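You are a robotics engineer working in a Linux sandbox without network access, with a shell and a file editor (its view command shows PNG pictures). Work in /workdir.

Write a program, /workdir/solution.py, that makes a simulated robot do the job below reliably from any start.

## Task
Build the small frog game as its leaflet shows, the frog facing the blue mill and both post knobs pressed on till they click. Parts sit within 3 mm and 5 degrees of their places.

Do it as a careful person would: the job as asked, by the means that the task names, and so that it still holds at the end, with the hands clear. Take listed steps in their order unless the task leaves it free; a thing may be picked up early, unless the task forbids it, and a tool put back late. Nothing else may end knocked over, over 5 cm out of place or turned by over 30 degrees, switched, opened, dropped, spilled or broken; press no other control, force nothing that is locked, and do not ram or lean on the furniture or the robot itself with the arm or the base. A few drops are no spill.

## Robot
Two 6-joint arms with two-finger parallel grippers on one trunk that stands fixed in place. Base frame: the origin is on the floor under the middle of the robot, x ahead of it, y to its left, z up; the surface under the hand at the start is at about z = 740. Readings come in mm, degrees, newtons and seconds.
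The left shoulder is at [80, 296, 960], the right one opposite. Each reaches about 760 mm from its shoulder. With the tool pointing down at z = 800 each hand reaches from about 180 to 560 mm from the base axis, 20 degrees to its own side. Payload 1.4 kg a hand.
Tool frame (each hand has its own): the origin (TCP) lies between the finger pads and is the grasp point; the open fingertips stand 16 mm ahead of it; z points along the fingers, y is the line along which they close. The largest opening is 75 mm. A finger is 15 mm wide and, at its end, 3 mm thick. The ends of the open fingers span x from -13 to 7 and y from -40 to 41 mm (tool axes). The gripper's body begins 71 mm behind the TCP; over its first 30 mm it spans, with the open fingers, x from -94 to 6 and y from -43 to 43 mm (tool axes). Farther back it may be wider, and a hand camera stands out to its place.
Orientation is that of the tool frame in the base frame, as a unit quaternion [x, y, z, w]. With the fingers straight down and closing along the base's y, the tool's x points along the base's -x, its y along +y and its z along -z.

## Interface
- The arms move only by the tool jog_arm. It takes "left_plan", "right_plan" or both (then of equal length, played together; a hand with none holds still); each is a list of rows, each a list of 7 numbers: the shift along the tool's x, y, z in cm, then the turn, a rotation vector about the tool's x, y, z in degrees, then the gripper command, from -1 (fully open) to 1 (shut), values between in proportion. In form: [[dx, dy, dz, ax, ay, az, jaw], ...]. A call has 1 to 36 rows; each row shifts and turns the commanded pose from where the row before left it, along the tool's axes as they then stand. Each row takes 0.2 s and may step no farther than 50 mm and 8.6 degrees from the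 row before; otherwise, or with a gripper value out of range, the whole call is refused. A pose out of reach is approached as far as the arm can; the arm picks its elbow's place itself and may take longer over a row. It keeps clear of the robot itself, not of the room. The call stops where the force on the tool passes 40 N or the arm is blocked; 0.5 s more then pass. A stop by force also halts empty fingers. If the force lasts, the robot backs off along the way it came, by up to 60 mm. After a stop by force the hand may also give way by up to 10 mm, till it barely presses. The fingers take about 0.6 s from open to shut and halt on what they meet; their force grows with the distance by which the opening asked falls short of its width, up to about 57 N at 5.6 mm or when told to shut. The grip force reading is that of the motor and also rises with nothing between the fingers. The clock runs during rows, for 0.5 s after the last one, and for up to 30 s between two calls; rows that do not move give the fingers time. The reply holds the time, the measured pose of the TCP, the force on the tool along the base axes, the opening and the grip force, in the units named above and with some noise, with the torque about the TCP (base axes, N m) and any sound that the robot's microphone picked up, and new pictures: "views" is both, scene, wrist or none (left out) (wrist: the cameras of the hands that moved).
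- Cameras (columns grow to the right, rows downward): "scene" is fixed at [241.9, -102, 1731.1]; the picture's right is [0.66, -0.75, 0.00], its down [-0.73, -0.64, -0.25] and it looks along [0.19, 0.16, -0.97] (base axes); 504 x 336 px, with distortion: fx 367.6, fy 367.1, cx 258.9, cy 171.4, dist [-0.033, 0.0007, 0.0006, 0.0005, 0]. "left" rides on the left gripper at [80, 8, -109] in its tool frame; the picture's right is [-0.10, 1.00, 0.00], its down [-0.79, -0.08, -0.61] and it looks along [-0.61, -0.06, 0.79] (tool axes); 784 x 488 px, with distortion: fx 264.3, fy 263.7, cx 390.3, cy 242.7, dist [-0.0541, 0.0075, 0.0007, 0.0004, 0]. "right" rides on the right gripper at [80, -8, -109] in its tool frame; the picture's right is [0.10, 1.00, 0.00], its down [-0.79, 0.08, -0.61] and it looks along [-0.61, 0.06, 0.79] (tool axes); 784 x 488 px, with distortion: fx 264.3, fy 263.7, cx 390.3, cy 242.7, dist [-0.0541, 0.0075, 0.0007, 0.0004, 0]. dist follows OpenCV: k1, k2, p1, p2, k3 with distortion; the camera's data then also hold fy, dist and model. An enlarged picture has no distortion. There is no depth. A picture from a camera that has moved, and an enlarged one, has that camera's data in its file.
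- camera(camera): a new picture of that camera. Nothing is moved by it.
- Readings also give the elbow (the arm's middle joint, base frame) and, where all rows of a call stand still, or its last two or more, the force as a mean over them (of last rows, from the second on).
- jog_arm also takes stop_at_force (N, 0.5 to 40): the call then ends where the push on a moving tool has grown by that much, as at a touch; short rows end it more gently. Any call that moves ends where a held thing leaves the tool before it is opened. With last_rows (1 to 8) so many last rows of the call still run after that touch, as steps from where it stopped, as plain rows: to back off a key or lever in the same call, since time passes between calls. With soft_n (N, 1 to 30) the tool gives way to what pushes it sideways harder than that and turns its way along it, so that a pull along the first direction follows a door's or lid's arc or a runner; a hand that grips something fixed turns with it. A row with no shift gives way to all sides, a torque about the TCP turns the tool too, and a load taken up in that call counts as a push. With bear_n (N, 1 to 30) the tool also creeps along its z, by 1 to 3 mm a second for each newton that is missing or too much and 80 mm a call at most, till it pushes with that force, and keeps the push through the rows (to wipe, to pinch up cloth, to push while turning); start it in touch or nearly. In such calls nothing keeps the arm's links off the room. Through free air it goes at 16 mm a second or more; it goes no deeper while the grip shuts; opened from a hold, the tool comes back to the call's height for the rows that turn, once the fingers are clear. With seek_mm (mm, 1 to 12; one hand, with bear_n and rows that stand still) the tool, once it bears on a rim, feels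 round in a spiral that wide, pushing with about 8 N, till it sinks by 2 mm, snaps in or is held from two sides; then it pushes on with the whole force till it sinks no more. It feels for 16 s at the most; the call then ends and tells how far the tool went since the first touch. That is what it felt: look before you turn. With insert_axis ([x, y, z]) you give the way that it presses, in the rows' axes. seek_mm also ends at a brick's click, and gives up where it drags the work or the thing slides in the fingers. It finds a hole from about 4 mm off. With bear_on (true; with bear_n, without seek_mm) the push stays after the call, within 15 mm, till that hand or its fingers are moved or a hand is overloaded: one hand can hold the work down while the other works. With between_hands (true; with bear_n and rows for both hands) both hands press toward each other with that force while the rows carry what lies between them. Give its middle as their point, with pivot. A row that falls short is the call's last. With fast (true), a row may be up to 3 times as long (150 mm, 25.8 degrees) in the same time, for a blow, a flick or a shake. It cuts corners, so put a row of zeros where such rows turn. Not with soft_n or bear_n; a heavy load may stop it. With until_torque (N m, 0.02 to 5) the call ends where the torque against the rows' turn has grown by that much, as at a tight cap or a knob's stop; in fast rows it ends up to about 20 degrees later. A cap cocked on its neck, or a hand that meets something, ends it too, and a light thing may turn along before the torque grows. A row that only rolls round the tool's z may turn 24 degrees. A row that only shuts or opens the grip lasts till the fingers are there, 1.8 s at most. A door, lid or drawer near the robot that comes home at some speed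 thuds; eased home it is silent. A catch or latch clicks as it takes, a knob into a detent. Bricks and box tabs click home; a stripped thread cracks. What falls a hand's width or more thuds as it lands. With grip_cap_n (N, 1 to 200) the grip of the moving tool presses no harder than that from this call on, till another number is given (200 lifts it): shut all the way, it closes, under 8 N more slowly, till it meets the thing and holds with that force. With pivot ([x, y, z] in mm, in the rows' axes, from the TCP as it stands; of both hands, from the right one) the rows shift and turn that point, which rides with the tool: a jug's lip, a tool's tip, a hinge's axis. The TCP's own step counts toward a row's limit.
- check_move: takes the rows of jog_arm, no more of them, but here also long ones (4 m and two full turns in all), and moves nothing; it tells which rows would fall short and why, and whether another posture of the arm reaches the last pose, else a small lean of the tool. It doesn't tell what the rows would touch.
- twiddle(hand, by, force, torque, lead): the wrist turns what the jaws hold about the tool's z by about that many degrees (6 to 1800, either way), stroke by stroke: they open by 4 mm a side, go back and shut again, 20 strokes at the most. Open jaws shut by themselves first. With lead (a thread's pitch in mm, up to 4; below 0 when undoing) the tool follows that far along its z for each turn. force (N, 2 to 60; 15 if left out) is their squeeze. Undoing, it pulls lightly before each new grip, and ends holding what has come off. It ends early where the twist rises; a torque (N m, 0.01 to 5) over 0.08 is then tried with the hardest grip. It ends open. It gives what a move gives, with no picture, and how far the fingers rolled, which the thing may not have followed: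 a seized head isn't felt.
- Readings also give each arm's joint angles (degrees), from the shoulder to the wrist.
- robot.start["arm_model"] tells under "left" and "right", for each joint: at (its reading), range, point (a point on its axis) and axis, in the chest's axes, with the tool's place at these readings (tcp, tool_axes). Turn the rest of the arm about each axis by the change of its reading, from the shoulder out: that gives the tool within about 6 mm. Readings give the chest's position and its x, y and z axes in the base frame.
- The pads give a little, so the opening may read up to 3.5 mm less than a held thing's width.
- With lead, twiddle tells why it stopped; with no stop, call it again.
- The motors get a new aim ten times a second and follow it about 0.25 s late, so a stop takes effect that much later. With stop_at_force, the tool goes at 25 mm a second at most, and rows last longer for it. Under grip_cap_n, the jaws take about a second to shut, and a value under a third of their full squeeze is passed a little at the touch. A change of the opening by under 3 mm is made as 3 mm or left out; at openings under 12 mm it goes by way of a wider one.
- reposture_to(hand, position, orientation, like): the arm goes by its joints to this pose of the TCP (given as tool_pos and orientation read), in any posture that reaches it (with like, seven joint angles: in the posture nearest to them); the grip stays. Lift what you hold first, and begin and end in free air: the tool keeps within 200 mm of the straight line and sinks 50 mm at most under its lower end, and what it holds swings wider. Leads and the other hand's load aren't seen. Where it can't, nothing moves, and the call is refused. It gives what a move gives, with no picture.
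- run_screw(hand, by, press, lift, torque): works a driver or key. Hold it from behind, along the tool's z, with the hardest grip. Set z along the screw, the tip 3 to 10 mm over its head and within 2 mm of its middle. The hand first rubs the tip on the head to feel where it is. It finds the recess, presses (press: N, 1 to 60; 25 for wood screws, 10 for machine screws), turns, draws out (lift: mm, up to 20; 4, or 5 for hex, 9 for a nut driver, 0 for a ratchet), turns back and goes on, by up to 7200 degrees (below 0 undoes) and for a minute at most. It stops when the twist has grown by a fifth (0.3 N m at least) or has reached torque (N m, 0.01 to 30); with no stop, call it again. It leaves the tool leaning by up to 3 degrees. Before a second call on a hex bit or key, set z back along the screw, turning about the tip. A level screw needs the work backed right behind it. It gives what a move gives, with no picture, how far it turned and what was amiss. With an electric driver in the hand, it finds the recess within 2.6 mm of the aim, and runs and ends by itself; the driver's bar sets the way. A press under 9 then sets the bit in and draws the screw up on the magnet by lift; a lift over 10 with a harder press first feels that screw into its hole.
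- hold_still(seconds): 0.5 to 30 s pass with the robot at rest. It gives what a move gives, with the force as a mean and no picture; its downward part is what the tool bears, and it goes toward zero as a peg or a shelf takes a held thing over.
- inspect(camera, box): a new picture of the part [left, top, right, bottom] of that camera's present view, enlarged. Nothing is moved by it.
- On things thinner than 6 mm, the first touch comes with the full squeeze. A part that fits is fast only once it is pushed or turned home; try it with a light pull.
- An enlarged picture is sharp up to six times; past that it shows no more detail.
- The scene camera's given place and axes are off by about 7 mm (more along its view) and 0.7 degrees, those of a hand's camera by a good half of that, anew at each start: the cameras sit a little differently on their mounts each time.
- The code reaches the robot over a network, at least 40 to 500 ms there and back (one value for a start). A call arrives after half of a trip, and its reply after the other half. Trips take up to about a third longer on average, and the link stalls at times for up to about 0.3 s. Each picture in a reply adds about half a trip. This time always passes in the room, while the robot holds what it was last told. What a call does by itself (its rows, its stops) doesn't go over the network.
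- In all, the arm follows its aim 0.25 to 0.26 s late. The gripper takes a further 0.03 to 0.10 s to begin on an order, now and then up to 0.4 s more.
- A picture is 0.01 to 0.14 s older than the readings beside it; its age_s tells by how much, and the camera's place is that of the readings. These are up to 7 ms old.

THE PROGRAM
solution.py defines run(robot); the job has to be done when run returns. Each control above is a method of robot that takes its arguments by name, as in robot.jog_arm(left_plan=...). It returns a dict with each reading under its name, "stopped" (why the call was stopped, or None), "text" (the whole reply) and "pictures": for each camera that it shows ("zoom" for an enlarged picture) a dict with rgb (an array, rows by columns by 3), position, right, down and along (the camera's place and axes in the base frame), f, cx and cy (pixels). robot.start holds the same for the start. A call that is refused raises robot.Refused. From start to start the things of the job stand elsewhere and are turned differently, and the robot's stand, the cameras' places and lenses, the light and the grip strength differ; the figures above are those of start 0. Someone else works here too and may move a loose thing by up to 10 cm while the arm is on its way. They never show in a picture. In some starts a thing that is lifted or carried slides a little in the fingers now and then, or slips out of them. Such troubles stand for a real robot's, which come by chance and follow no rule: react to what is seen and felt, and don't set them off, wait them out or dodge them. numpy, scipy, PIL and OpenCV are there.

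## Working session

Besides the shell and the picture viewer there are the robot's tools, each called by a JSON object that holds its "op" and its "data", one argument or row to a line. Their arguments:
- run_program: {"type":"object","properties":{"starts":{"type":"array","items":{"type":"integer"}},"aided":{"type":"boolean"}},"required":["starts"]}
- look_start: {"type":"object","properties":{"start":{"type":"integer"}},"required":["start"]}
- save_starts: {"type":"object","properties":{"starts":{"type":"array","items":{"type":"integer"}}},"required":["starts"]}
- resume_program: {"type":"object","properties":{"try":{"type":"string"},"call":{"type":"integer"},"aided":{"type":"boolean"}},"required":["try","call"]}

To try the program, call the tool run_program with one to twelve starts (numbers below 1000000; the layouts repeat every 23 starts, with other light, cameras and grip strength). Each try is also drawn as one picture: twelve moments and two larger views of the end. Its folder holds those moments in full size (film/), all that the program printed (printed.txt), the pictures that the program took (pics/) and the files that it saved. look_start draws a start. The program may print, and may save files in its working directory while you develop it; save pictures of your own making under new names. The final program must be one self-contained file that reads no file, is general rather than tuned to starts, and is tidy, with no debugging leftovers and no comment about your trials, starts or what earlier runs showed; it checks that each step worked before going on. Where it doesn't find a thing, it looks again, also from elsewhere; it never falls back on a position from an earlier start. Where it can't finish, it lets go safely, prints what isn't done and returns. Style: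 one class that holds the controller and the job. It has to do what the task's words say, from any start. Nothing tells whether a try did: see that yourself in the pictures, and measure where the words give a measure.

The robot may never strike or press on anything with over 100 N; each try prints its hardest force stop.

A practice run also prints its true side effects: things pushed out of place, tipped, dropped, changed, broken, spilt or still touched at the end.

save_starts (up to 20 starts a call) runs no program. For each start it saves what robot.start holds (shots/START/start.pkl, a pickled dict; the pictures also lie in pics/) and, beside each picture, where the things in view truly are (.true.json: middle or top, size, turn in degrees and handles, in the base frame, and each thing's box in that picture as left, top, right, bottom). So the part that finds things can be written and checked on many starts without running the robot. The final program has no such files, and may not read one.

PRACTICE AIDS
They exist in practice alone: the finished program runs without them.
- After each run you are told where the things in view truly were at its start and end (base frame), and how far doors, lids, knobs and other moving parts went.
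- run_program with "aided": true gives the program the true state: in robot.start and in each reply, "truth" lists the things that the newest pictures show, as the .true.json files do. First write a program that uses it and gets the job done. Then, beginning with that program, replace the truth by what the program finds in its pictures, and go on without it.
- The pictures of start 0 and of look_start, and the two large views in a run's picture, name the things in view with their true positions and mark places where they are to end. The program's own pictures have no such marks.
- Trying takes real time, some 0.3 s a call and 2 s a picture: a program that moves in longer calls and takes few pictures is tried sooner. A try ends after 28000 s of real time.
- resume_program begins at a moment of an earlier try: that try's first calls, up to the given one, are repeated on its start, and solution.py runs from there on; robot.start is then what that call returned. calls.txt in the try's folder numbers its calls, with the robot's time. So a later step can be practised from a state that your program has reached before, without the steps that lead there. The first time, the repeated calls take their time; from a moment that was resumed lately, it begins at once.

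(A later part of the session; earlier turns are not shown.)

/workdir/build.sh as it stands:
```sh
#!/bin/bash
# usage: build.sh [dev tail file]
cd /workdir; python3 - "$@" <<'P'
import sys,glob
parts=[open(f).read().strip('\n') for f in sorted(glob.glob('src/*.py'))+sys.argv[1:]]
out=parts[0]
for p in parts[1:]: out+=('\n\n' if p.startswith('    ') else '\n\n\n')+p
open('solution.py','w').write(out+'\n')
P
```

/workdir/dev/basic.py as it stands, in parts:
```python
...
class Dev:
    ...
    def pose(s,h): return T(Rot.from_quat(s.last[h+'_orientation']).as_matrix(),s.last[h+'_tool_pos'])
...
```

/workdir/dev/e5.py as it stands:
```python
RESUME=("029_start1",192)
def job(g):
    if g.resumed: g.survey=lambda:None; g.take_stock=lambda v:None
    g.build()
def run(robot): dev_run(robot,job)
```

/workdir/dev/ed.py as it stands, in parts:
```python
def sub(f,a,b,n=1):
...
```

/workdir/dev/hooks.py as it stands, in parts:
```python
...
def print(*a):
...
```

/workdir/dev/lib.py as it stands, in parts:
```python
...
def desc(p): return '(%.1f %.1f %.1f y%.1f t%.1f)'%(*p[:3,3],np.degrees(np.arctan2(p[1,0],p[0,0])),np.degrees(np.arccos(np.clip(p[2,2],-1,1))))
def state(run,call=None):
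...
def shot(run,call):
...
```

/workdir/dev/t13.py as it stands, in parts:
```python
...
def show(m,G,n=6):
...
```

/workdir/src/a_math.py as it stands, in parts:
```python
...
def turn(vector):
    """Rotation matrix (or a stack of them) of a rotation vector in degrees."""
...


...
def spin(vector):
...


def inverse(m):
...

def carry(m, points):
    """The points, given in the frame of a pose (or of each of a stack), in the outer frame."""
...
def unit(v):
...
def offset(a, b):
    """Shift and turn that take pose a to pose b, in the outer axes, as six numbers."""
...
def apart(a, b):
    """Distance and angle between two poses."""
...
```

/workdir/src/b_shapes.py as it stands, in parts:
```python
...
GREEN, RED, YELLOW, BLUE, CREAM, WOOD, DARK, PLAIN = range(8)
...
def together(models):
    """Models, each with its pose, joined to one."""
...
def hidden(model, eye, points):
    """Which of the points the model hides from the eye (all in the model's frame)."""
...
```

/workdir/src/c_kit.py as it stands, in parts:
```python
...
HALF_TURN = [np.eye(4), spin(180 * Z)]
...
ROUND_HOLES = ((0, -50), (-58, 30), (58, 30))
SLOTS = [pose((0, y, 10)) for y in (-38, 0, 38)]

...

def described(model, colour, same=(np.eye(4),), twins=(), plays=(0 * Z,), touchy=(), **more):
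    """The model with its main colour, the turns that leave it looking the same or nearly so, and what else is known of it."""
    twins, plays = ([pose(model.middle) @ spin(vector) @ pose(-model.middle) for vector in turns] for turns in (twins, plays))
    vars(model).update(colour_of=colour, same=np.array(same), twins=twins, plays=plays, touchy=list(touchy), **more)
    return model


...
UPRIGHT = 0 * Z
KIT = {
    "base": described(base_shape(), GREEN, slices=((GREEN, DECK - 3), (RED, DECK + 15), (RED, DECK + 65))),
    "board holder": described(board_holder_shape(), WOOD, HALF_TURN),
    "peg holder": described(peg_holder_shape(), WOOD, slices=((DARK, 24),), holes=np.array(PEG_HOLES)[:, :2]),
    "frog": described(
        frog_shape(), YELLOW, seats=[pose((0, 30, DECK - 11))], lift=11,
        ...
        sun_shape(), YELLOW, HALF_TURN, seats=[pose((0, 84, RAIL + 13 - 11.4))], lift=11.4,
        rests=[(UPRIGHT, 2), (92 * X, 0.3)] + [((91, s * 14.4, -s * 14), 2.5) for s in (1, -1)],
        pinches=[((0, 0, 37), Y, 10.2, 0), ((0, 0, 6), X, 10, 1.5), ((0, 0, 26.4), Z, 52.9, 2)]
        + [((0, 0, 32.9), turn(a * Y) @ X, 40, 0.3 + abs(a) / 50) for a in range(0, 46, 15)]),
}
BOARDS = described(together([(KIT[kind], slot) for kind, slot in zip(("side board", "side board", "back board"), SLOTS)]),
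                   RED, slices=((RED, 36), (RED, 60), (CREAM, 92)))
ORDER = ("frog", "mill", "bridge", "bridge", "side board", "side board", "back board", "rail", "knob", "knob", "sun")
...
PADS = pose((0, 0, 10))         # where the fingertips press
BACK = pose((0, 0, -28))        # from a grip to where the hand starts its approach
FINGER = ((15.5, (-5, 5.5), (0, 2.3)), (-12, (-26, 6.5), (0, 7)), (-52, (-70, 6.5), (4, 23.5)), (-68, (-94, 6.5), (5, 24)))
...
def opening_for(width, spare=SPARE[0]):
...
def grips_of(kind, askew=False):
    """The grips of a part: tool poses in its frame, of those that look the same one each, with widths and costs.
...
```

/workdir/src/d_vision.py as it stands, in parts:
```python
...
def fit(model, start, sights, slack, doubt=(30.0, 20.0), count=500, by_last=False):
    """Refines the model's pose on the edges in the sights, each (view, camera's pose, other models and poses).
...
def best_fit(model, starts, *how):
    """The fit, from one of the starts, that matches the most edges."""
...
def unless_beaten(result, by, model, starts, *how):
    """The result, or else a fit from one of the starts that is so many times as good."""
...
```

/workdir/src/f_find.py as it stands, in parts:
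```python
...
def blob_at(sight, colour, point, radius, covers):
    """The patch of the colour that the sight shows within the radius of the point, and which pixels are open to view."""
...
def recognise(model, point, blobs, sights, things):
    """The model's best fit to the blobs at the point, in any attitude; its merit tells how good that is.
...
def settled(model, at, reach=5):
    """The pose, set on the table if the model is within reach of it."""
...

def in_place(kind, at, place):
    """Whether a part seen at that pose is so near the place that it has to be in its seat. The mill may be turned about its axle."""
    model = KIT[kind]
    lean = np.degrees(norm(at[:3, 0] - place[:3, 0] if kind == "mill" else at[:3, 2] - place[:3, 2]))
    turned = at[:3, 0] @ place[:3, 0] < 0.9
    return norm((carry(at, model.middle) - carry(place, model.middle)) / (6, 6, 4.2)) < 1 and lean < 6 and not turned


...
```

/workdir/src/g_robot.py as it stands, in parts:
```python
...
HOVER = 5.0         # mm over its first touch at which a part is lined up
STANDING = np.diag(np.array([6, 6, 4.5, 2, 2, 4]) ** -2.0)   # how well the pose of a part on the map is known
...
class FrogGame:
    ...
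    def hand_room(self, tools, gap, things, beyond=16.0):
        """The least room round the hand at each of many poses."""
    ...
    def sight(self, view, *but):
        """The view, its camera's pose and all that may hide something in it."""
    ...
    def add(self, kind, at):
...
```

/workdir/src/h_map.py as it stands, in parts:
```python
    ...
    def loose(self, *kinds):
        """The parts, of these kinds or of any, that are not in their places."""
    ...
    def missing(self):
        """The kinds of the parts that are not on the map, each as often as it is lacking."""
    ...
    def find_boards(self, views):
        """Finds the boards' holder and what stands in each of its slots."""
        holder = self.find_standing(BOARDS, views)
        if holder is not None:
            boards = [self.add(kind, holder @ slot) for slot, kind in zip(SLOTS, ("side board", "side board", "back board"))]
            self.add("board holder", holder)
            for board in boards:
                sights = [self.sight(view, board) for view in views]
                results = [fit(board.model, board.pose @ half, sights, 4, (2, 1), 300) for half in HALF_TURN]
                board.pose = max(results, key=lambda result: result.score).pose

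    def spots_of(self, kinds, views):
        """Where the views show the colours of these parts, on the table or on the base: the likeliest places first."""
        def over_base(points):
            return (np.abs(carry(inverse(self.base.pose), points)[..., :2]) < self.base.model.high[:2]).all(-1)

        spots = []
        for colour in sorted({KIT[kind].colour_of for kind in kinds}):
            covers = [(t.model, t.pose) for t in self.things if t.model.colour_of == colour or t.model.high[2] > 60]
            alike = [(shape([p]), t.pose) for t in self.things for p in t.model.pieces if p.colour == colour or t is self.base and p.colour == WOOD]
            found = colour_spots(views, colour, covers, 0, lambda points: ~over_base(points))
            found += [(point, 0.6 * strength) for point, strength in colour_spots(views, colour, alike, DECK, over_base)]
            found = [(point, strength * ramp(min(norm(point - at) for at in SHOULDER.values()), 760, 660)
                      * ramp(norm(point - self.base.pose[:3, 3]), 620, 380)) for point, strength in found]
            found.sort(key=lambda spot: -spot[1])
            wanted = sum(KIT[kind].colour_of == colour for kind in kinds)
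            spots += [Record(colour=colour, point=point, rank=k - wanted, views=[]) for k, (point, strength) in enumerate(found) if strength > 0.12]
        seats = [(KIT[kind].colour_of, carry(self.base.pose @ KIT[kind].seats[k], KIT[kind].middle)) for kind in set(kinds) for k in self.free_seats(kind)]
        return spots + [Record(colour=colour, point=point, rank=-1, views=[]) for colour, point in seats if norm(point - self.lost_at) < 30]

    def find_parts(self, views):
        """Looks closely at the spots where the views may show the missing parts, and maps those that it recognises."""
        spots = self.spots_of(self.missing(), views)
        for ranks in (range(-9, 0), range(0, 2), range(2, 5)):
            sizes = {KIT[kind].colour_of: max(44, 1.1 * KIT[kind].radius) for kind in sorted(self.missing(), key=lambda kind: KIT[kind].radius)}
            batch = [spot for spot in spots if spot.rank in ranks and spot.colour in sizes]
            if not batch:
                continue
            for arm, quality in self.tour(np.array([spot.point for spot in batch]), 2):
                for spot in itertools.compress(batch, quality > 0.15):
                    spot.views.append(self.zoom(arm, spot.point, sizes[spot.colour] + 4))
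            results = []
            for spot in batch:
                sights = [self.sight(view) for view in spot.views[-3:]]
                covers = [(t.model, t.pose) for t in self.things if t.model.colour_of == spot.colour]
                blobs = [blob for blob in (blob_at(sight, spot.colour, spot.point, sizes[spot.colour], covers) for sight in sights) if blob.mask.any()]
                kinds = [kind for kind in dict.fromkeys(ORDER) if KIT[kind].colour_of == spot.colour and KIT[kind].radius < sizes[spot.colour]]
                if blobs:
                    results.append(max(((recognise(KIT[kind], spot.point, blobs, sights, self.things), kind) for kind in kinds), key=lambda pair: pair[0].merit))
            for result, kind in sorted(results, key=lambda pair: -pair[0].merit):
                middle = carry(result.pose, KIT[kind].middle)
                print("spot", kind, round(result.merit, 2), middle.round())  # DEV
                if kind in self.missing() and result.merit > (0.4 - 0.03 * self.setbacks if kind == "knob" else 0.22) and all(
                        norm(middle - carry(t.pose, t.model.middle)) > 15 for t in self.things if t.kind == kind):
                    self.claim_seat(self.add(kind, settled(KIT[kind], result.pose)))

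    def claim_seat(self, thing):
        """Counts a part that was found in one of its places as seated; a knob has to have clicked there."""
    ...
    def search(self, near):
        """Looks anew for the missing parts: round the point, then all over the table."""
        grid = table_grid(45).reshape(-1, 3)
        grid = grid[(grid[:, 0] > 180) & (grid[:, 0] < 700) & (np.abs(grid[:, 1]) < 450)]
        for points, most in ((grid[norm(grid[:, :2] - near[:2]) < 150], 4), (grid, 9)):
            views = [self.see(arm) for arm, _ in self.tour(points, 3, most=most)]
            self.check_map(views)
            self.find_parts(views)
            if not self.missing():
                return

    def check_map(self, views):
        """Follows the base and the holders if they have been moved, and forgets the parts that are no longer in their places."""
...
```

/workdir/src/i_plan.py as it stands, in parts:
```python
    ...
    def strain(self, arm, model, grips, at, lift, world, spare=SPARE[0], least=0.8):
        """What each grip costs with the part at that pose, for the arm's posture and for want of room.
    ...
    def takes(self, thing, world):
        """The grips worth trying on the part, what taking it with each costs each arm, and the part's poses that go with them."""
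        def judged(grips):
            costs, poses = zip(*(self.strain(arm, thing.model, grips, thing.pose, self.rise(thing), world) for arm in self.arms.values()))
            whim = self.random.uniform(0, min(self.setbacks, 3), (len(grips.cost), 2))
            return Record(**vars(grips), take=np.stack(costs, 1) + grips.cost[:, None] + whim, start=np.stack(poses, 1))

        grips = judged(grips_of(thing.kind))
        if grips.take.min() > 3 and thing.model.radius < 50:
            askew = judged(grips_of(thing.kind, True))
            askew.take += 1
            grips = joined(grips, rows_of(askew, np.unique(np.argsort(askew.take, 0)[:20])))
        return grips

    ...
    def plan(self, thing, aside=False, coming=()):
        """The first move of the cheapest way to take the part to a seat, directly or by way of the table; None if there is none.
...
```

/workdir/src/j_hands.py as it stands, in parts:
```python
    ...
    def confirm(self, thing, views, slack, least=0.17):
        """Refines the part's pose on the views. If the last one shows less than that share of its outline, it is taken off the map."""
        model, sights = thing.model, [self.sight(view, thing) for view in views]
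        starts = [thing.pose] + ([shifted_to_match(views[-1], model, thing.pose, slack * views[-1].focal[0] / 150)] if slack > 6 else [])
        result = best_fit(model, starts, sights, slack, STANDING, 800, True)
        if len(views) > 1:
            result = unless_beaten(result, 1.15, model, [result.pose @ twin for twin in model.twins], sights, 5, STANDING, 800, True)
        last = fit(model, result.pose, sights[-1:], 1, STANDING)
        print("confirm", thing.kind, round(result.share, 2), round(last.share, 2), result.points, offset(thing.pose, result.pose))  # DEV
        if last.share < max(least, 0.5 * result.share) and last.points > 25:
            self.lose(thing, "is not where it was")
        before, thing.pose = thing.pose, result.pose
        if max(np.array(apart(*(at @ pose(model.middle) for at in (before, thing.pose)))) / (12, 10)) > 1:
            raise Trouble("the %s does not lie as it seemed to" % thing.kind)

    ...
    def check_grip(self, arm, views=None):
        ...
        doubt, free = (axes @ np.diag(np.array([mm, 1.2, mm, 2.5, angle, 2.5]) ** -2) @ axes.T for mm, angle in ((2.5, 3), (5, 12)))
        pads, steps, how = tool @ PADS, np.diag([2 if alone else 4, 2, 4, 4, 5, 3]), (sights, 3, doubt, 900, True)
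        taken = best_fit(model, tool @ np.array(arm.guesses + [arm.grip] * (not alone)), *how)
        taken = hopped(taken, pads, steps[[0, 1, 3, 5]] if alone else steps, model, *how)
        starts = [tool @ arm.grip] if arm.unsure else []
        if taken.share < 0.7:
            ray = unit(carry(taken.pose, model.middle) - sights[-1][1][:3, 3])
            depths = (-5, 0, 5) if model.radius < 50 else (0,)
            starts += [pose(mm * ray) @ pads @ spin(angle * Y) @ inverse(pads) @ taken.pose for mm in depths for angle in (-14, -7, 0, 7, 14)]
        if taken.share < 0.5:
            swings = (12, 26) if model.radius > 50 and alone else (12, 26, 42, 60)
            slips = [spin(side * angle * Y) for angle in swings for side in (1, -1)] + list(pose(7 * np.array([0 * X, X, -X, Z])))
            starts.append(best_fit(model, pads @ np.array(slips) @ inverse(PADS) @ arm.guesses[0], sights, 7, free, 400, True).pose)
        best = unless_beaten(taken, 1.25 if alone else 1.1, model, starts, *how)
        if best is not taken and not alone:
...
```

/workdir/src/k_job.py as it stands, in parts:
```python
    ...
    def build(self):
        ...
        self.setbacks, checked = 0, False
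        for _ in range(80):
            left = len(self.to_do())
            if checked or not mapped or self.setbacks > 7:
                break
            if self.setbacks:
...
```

```bash
cd /workdir && export OMP_NUM_THREADS=1 && python3 - <<'E'
exec(open('/workdir/dev/ed.py').read())
sub('c','plays=(0 * Z,), touchy=(), **more):','plays=(0 * Z,), hub=None, touchy=(), **more):')
sub('c','''    """The model with its main colour, the turns that leave it looking the same or nearly so, and what else is known of it."""
    twins, plays = ([pose(model.middle) @ spin(vector) @ pose(-model.middle) for vector in turns] for turns in (twins, plays))
''','''    """The model with its main colour, the turns that leave it looking the same or (about the hub) nearly so, and what else is known of it."""
    hub = pose(model.middle if hub is None else hub)
    twins, plays = ([hub @ spin(vector) @ inverse(hub) for vector in turns] for turns in (twins, plays))
''')
sub('c','''-s * 14), 2.5) for s in (1, -1)],
''','''-s * 14), 2.5) for s in (1, -1)],
        twins=[a * Y for a in range(30, 360, 30)], hub=(0, 0, 32.9),
''')
sub('c','''BOARDS = described(together([(KIT[kind], slot) for kind, slot in zip(("side board", "side board", "back board"), SLOTS)]),
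                   RED, slices=((RED, 36), (RED, 60), (CREAM, 92)))''','''BOARDS = described(together([(KIT[kind], slot) for kind, slot in SLOTS]), RED, slices=((RED, 36), (RED, 60), (CREAM, 92)))''')
sub('c','''SLOTS = [pose((0, y, 10)) for y in (-38, 0, 38)]''','''SLOTS = [(kind, pose((0, y, 10))) for kind, y in (("side board", -38), ("side board", 0), ("back board", 38))]''')
sub('c','''BACK = pose(''','''EYE = np.array([80, 0, -109])   # about where the camera sits
BACK = pose(''')
sub('h','''for slot, kind in zip(SLOTS, ("side board", "side board", "back board"))]''','''for kind, slot in SLOTS]''')
sub('h','''    def spots_of(self''','''    def find_slotted(self, views):
        """Maps the missing boards that stand in their slots."""
        for holder, (kind, slot) in itertools.product([thing for thing in self.things if thing.kind == "board holder"], SLOTS):
            at = holder.pose @ slot
            if kind in self.missing() and all(apart(at, board.pose)[0] > 25 for board in self.loose(kind)):
                starts = [at @ pose(mm * X) @ half for mm in (-12, 0, 12) for half in HALF_TURN]
                result = best_fit(KIT[kind], starts, [self.sight(view) for view in views], 10, (6, 3), 300)
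                print("slotted", kind, round(result.share, 2), result.points, offset(at, result.pose))  # DEV
                if result.share > 0.35:
                    self.add(kind, result.pose)

    def spots_of(self''')
sub('h','''            self.check_map(views)
            self.find_parts(views)''','''            self.check_map(views)
            self.find_slotted(views)
            self.find_parts(views)''')
sub('h','''                    self.claim_seat(self.add(kind, settled(KIT[kind], result.pose)))''','''                    self.claim_seat(self.add(kind, settled(KIT[kind], right_way_up(kind, result.pose))))''')
sub('f','''def in_place(''','''def right_way_up(kind, at):
    """The pose of a part, turned over if it is a plain bar or board that seems to be upside down."""
    return at @ pose(2 * KIT[kind].middle) @ spin(180 * X) if kind in ("back board", "rail") and at[2, 2] < -0.5 else at


def in_place(''')
sub('i','''            whim = self.random.uniform(0, min(self.setbacks, 3), (len(grips.cost), 2))
            return Record(**vars(grips), take=np.stack(costs, 1) + grips.cost[:, None] + whim, start=np.stack(poses, 1))
''','''            costs, poses = np.stack(costs, 1), np.stack(poses, 1)
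            eyes, middle = carry(poses @ grips.pose[:, None] @ BACK, EYE).reshape(-1, 3), carry(thing.pose, thing.model.middle)
            blind = np.any([hidden(other.model, carry(inverse(other.pose), middle), carry(inverse(other.pose), eyes)) for other in world], 0)
            whim = self.random.uniform(0, min(self.setbacks, 3), costs.shape)
            return Record(**vars(grips), take=costs + grips.cost[:, None] + 2.5 * blind.reshape(-1, 2) + whim, start=poses)
''')
sub('i','''        """The grips worth trying on the part, what taking it with each costs each arm, and the part's poses that go with them."""''','''        """The grips worth trying on the part, what taking it with each costs each arm, and the part's poses that go with them.

        It costs more where something stands between the camera and the part.
        """''')
sub('j','''        """Refines the part's pose on the views. If the last one shows less than that share of its outline, it is taken off the map."""
        model, sights = thing.model, [self.sight(view, thing) for view in views]
''','''        """Refines the part's pose on the views, unless it is hidden in the last one.

        If that shows less than the least share of its outline, it is taken off the map.
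        """
        model, sights = thing.model, [self.sight(view, thing) for view in views]
        if fit(model, thing.pose, sights[-1:], 0, STANDING).points < 30:
            return
''')
sub('j','''        if len(views) > 1:
            result = unless_beaten(''','''        if len(views) > 1 and result.share < 0.75:
            result = unless_beaten(''')
sub('j','''for mm in depths for angle in (-14, -7, 0, 7, 14)]
''','''for mm in depths for angle in (-14, -7, 0, 7, 14)]
            starts += [taken.pose @ twin for twin in model.twins]
''')
E
cat > dev/t74.py <<'E'
exec(open('/workdir/dev/lib.py').read())
np.set_printoptions(precision=1)
def views(run,calls): return [shot(run,c) for c in calls]
g=state('040_start81',369); print(g.missing()); V=views('040_start81',(372,374,377,380)); g.check_map(V); print(g.missing()); g.find_slotted(V); print(g.missing())
g=state('040_start81',390); V=views('040_start81',(393,395,397,399)); g.check_map(V); print(g.missing()); g.find_slotted(V); print(g.missing())
for run,c,cs in (('040_start77',543,(547,549)),('040_start71',464,(469,471)),('040_start71',464,(469,471,473)),('040_start84',131,(135,))):
    g=state(run,c); th=g.loose('sun' if c>200 else 'mill')[0]; V=views(run,cs); print(desc(th.pose))
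    try:
        for k in range(len(V)): t0=time.time(); g.confirm(th,V[:k+1],(9,6,4)[k]); print(time.time()-t0)
    except Trouble as e: print(e)
    print(desc(th.pose))
g=state('040_start77',529); V=views('040_start77',(541,543)); S=[g.sight(v) for v in V]; p=np.array([305,-203,756.])
r=recognise(KIT['sun'],p,[blob_at(s,YELLOW,p,44,[]) for s in S],S,g.things); print(r.merit,desc(r.pose))
E
python3 dev/t74.py; sed -n '/^def poses_within/,/^def recognise/p' src/f_find.py
```

```text
['side board']
['side board', 'back board']
slotted side board 0.05 349 [ -11.7   -4.7    0.4    0.5   -0.7 -179.6]
slotted side board 0.06 342 [  13.4    3.1   -2.6    1.3   -0.1 -179.5]
slotted back board 0.35 330 [ -1.3  -7.8  -0.3   0.4  -2.8 179.9]
['side board']
['side board']
slotted side board 0.08 207 [ -3.8  -2.2  -2.6  -1.    1.  179.4]
slotted side board 0.08 216 [-12.6  -3.8  -1.8   0.3   0.4 178.7]
['side board']
(308.8 -222.8 742.6 y100.9 t50.4)
confirm sun 0.43 0.43 283 [ 1.  -1.  -0.7  0.2 -1.6  0.1]
0.09592866897583008
confirm sun 0.55 0.54 786 [-10.9  56.3   6.4 116.9  24.2   1.8]
the sun does not lie as it seemed to
(298.9 -167.4 748.2 y101.0 t68.9)
(440.2 -88.2 740.4 y98.0 t5.5)
confirm sun 0.5 0.63 277 [ 5.  -4.1 -8.  -1.7 -1.1 -0.3]
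0.0935049057006836
confirm sun 0.8 0.76 448 [  1.4 -24.1   9.8 -59.6  -6.7  -0.8]
the sun does not lie as it seemed to
(446.6 -116.4 742.2 y97.5 t56.4)
(440.2 -88.2 740.4 y98.0 t5.5)
confirm sun 0.5 0.63 277 [ 5.  -4.1 -8.  -1.7 -1.1 -0.3]
0.09510469436645508
confirm sun 0.8 0.76 448 [  1.4 -24.1   9.8 -59.6  -6.7  -0.8]
the sun does not lie as it seemed to
(446.6 -116.4 742.2 y97.5 t56.4)
(609.2 -204.3 740.1 y49.9 t0.2)
0.0019347667694091797
(609.2 -204.3 740.1 y49.9 t0.2)
0.8885509953142574 (298.4 -170.0 744.1 y101.6 t60.4)
def poses_within(model, blobs, near, turns, count):
    """The poses, among these turns, in which the model best fills the blobs."""
    planes = [tangent_planes(blob) for blob in blobs]
    normals, offsets = (np.concatenate(column) for column in zip(*planes))
    if len(normals) < 5:
        return []
    slopes = np.c_[normals, block_diag(*[normal for normal, _ in planes])]
    coloured = np.vstack([piece.points for piece in model.pieces if piece.colour == model.colour_of])
    size, corners = slopes.shape[1], np.float32(coloured[ConvexHull(coloured).vertices] - model.middle)
    prior = np.diag(np.r_[[0.004] * 3, [WOBBLE ** -2] * (size - 3)])
    wanted = offsets - normals @ near - np.stack([(np.float32(normal @ turns) @ corners.T).max(1) for normal in normals], 1)
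    weights = np.ones_like(wanted)
    for _ in range(3):
        shifts = np.linalg.solve((weights @ (slopes[:, :, None] * slopes[:, None]).reshape(-1, size * size)).reshape(-1, size, size)
                                 + prior, ((weights * wanted) @ slopes)[..., None])[..., 0]
        misses = wanted - shifts @ slopes.T
        weights = 1 / (1 + (misses / 2) ** 2)
    costs = np.log1p((misses / 1.5) ** 2).mean(1)
    best = np.argsort(costs)[:600]
    poses, costs, shifts = pose(near + shifts[best, :3], turns[best]) @ pose(-model.middle), costs[best], shifts[best]
    for k, blob in enumerate(blobs, 1):
        outside = cv2.distanceTransform(blob.open - blob.mask, cv2.DIST_L2, 3) / blob.scale
        points = carry(inverse(blob.camera) @ pose(shifts[:, 3 * k:3 * k + 3]) @ poses, model.skin[::len(model.skin) // 250 + 1])
        costs = costs + 3 * np.log1p(sample(outside, project(blob.view, points)) ** 2).mean(1) / len(blobs)
    chosen = []
    for k in np.argsort(costs):
        if len(chosen) < count and all(apart(poses[k], poses[j] @ model.same)[1].min() > 22 for j in chosen):
            chosen.append(k)
    return list(poses[chosen])


def overlap(model, at, blob):
    """How well the model, at that pose, covers the blob and no more, from 0 to 1."""
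    drawn = sheet(blob.view, model, inverse(blob.camera) @ at) & blob.open
    return (drawn & blob.mask).sum() / max((drawn | blob.mask).sum(), 1)


def recognise(model, point, blobs, sights, things):
```

```bash
cd /workdir && export OMP_NUM_THREADS=1 && python3 - <<'E'
exec(open('/workdir/dev/ed.py').read())
sub('h','''[at @ pose(mm * X) @ half for mm in (-12, 0, 12) for half in HALF_TURN]''','''[at @ pose((x, y, 0)) @ half for x in range(-28, 29, 14) for y in (-10, -5, 0, 5, 10) for half in HALF_TURN]''')
sub('h','''views], 10, (6, 3), 300)''','''views], 6, (6, 3), 200)''')
E
sed -i 's/^for run,c,cs in/sys.exit()\nfor run,c,cs in/' dev/t74.py; time python3 dev/t74.py
```

```text
['side board']
['side board', 'back board']
slotted side board 0.67 212 [-24.4 -12.9   0.2  -0.4  -0.1  -0.2]
slotted back board 0.63 259 [-1.5 -9.5 -0.4  1.1  0.4  0.1]
[]
['side board']
slotted side board 0.67 174 [-24.9 -13.1   0.3  -0.7   0.1  -0.3]
[]
real	0m5.177s
user	0m5.099s
sys	0m0.076s
```

```bash
cd /workdir && export OMP_NUM_THREADS=1 && ./build.sh dev/hooks.py dev/e5.py && python3 -c "import ast;ast.parse(open('solution.py').read())" && (python3 dev/t21.py 11 2 8 18 > /tmp/a.txt & python3 dev/t21.py 15 0 13 20 > /tmp/b.txt; wait; cat /tmp/a.txt /tmp/b.txt)
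```

```text
11 78s 16 aside railL w24 c10.2 t0/0 >(336,180,0) | PULL 42 | backL w8 c4.9 t56/56 | railL w24 c4.0 t40/40 | sunR w58 c27.2 t24/42 >(517,-224,91) | sunR w52 c24.8 t34/2 >(310,105,91) | sunL w46 c13.5 t40/52 >(344,284,0)
2 16s 11 bridL w46 c7.4 t0/0 | railL w24 c4.7 t16/16
8 18s 11 frogR w55 c4.3 t32/32 | sideL w8 c7.0 t48/48 | backR w8 c6.6 t56/56
18 61s 17 bridR w46 c17.1 t10/10 >(440,-208,89) | bridR w46 c10.3 t34/56 >(428,196,0) | Fail no plan rail | aside railR w24 c14.1 t0/0 >(540,-228,0) | PULL 90 | sideL w8 c4.1 t40/40 | aside sunL w40 c12.0 t61/61 >(528,320,0) | backL w8 c5.6 t56/56 | railR w24 c9.0 t48/48 | knobL w22 c3.8 t48/48
15 33s 12 frogR w55 c4.5 t8/8 | millR w2 c6.8 t45/0 | bridR w12 c11.7 t2/2 >(561,-370,89) | bridR w12 c5.9 t50/40 | sideR w8 c5.7 t40/40 | backR w8 c4.2 t56/56
0 93s 15 bridL w12 c7.9 t42/48 >(296,268,0) | bridR w18 c9.3 t20/20 >(448,-240,0) | aside sunL w10 c10.6 t32/32 >(300,252,0) | backL w8 c8.2 t48/48 | railL w24 c3.9 t32/32 | knobL w22 c11.1 t32/32 >(296,48,0)
13 15s 11 millR w54 c8.1 t34/34 | backL w8 c4.0 t56/56 | railL w24 c5.3 t24/24
20 43s 18 frogR w55 c3.6 t24/24 | aside bridR w12 c6.9 t16/16 >(568,-340,0) | aside railR w24 c13.1 t0/0 >(412,-344,0) | PULL 28 | bridR w24 c11.1 t28/28 >(316,-64,0) | PULL 28 | sideL w8 c6.5 t8/8 >(392,60,0) | backR w8 c4.3 t56/56 | sunR w10 c6.7 t32/32 >(304,-84,0)
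```

```bash
cd /workdir && export OMP_NUM_THREADS=1 && cat > dev/t75.py <<'E'
exec(open('dev/t48.py').read().rsplit("if __name",1)[0])
g=state('040_start80',576); m=KIT['sun']; gr=grips_of('sun')
flat=settled(m,pose((400,300,740),turn(92*X)),30)
put=np.array([g.strain(a,m,gr,g.base.pose@m.seats[0],m.lift+HOVER+3,g.things,9)[0] for a in g.arms.values()]).min(0)
for k in range(len(gr.cost)):
    T=flat@m.same@gr.pose[k]; r=g.hand_room(T,opening_for(gr.width[k]),[]).max()
    up=g.hand_room(pose((400,300,740))@m.same@gr.pose[k],opening_for(gr.width[k]),[]).max()
    if r>-1.5 and (np.isfinite(put[k]) or up>0): print(k,gr.width[k],gr.depth[k],gr.axis[k],'z',gr.pose[k][:3,2],'x',gr.pose[k][:3,0],'room %.1f put %.1f cost %.1f up %.1f'%(r,put[k],gr.cost[k],up))
E
python3 dev/t75.py | cut -c1-150 | awk 'NR<=70' | grep -v "put inf" ; python3 dev/t75.py | grep "put inf" | grep "^[0-9]* 40.0 12.5 \[1" | cut -c1-150
```

```text
424 40.0 12.5 [1. 0. 0.] z [ 0.    0.83 -0.56] x [ 0.   -0.56 -0.83] room 0.4 put 0.5 cost 1.2 up 16.0
430 40.0 12.5 [1. 0. 0.] z [ 0.    0.9  -0.44] x [ 0.   -0.44 -0.9 ] room 0.8 put 0.7 cost 1.2 up -2.6
436 40.0 12.5 [1. 0. 0.] z [ 0.    0.95 -0.31] x [ 0.   -0.31 -0.95] room 1.2 put 0.8 cost 1.2 up -23.2
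442 40.0 12.5 [1. 0. 0.] z [ 0.    0.98 -0.17] x [ 0.   -0.17 -0.98] room 1.8 put 1.0 cost 1.2 up -43.0
562 40.0 12.5 [ 0.97  0.   -0.26] z [-0.14  0.83 -0.54] x [-0.21 -0.56 -0.8 ] room 0.1 put 0.6 cost 1.5 up 16.0
568 40.0 12.5 [ 0.97  0.   -0.26] z [-0.11  0.9  -0.42] x [-0.23 -0.44 -0.87] room 0.5 put 0.7 cost 1.5 up -3.7
574 40.0 12.5 [ 0.97  0.   -0.26] z [-0.08  0.95 -0.3 ] x [-0.25 -0.31 -0.92] room 1.0 put 0.8 cost 1.5 up -23.6
580 40.0 12.5 [ 0.97  0.   -0.26] z [-0.04  0.98 -0.17] x [-0.25 -0.17 -0.95] room 1.5 put 1.0 cost 1.5 up -42.8
727 40.0 12.5 [ 0.97  0.   -0.26] z [-0.04 -0.98 -0.17] x [-0.25  0.17 -0.95] room 1.5 put 1.0 cost 1.5 up -42.8
733 40.0 12.5 [ 0.97  0.   -0.26] z [-0.08 -0.95 -0.3 ] x [-0.25  0.31 -0.92] room 1.0 put 0.8 cost 1.5 up -23.6
739 40.0 12.5 [ 0.97  0.   -0.26] z [-0.11 -0.9  -0.42] x [-0.23  0.44 -0.87] room 0.5 put 0.7 cost 1.5 up -3.7
745 40.0 12.5 [ 0.97  0.   -0.26] z [-0.14 -0.83 -0.54] x [-0.21  0.56 -0.8 ] room 0.1 put 0.6 cost 1.5 up 16.0
832 40.0 12.5 [ 0.87  0.   -0.5 ] z [-0.28  0.83 -0.48] x [-0.41 -0.56 -0.72] room -0.1 put 2.4 cost 1.8 up 13.6
838 40.0 12.5 [ 0.87  0.   -0.5 ] z [-0.22  0.9  -0.38] x [-0.45 -0.44 -0.78] room 0.2 put 2.5 cost 1.8 up -3.3
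844 40.0 12.5 [ 0.87  0.   -0.5 ] z [-0.15  0.95 -0.27] x [-0.48 -0.31 -0.82] room 0.7 put 2.6 cost 1.8 up -21.2
850 40.0 12.5 [ 0.87  0.   -0.5 ] z [-0.09  0.98 -0.15] x [-0.49 -0.17 -0.85] room 1.3 put 2.5 cost 1.8 up -38.4
856 40.0 12.5 [ 0.87  0.   -0.5 ] z [-0.02  1.   -0.03] x [-0.5  -0.03 -0.87] room 1.9 put 2.4 cost 1.8 up -54.5
991 40.0 12.5 [ 0.87  0.   -0.5 ] z [-0.02 -1.   -0.03] x [-0.5   0.03 -0.87] room 2.0 put 3.3 cost 1.8 up -54.5
997 40.0 12.5 [ 0.87  0.   -0.5 ] z [-0.09 -0.98 -0.15] x [-0.49  0.17 -0.85] room 1.3 put 2.2 cost 1.8 up -38.4
1003 40.0 12.5 [ 0.87  0.   -0.5 ] z [-0.15 -0.95 -0.27] x [-0.48  0.31 -0.82] room 0.8 put 1.7 cost 1.8 up -21.2
1009 40.0 12.5 [ 0.87  0.   -0.5 ] z [-0.22 -0.9  -0.38] x [-0.45  0.44 -0.78] room 0.3 put 1.6 cost 1.8 up -3.3
1015 40.0 12.5 [ 0.87  0.   -0.5 ] z [-0.28 -0.83 -0.48] x [-0.41  0.56 -0.72] room -0.1 put 1.5 cost 1.8 up 12.6
409 40.0 12.5 [1. 0. 0.] z [ 0.    0.64 -0.77] x [0.   0.77 0.64] room -0.4 put inf cost 1.2 up 16.0
415 40.0 12.5 [1. 0. 0.] z [ 0.    0.74 -0.67] x [0.   0.67 0.74] room -0.2 put inf cost 1.2 up 15.9
```

```bash
cd /workdir && export OMP_NUM_THREADS=1 && python3 - <<'E'
exec(open('/workdir/dev/ed.py').read())
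sub('c','''        rests=[(UPRIGHT, 2), (92 * X, 0.3)] + [((91, s * 14.4, -s * 14), 2.5) for s in (1, -1)],
        twins=''','''        rests=[(UPRIGHT, 2), (92 * X, 0.3)], twins=''')
sub('k','self.setbacks > 7','self.setbacks > 11')
sub('k','range(80)','range(100)')
E
cat > dev/t71.py <<'E'
exec(open('dev/t48.py').read().rsplit("if __name",1)[0])
g0=state('040_start80',517)
g=state('040_start80',576)
th=g.add('sun',g0.loose('sun')[0].pose)
for sb in (2,2,3):
    th.pose=g0.loose('sun')[0].pose
    g.setbacks=sb
    for _ in range(4):
        t0=time.time(); m=g.plan(th); print(sb,m and show(g,m),time.time()-t0)
        if not m or m.seat is not None: break
        at=m.goal; z=unit(at[:3,2]*(1,1,0))
        if abs(at[2,2])<0.3: at=settled(th.model,pose(at[:3,3],np.c_[np.cross(Z,z),Z,z]@turn(2*X)),30)
        th.pose=at
E
python3 dev/t71.py;  ./build.sh dev/hooks.py dev/e5.py
```

```text
2 sunR w52 c53.1 t18/18 >(401,-242,92) 18.41092038154602
2 sunR w40 c7.8 t12/80 7.758971691131592
2 sunR w52 c51.7 t18/18 >(482,-266,92) 9.387206792831421
2 sunR w40 c11.2 t3/88 7.202784061431885
3 sunR w52 c52.1 t18/18 >(307,-231,92) 9.821605682373047
3 sunR w40 c8.7 t12/80 7.090929746627808
```

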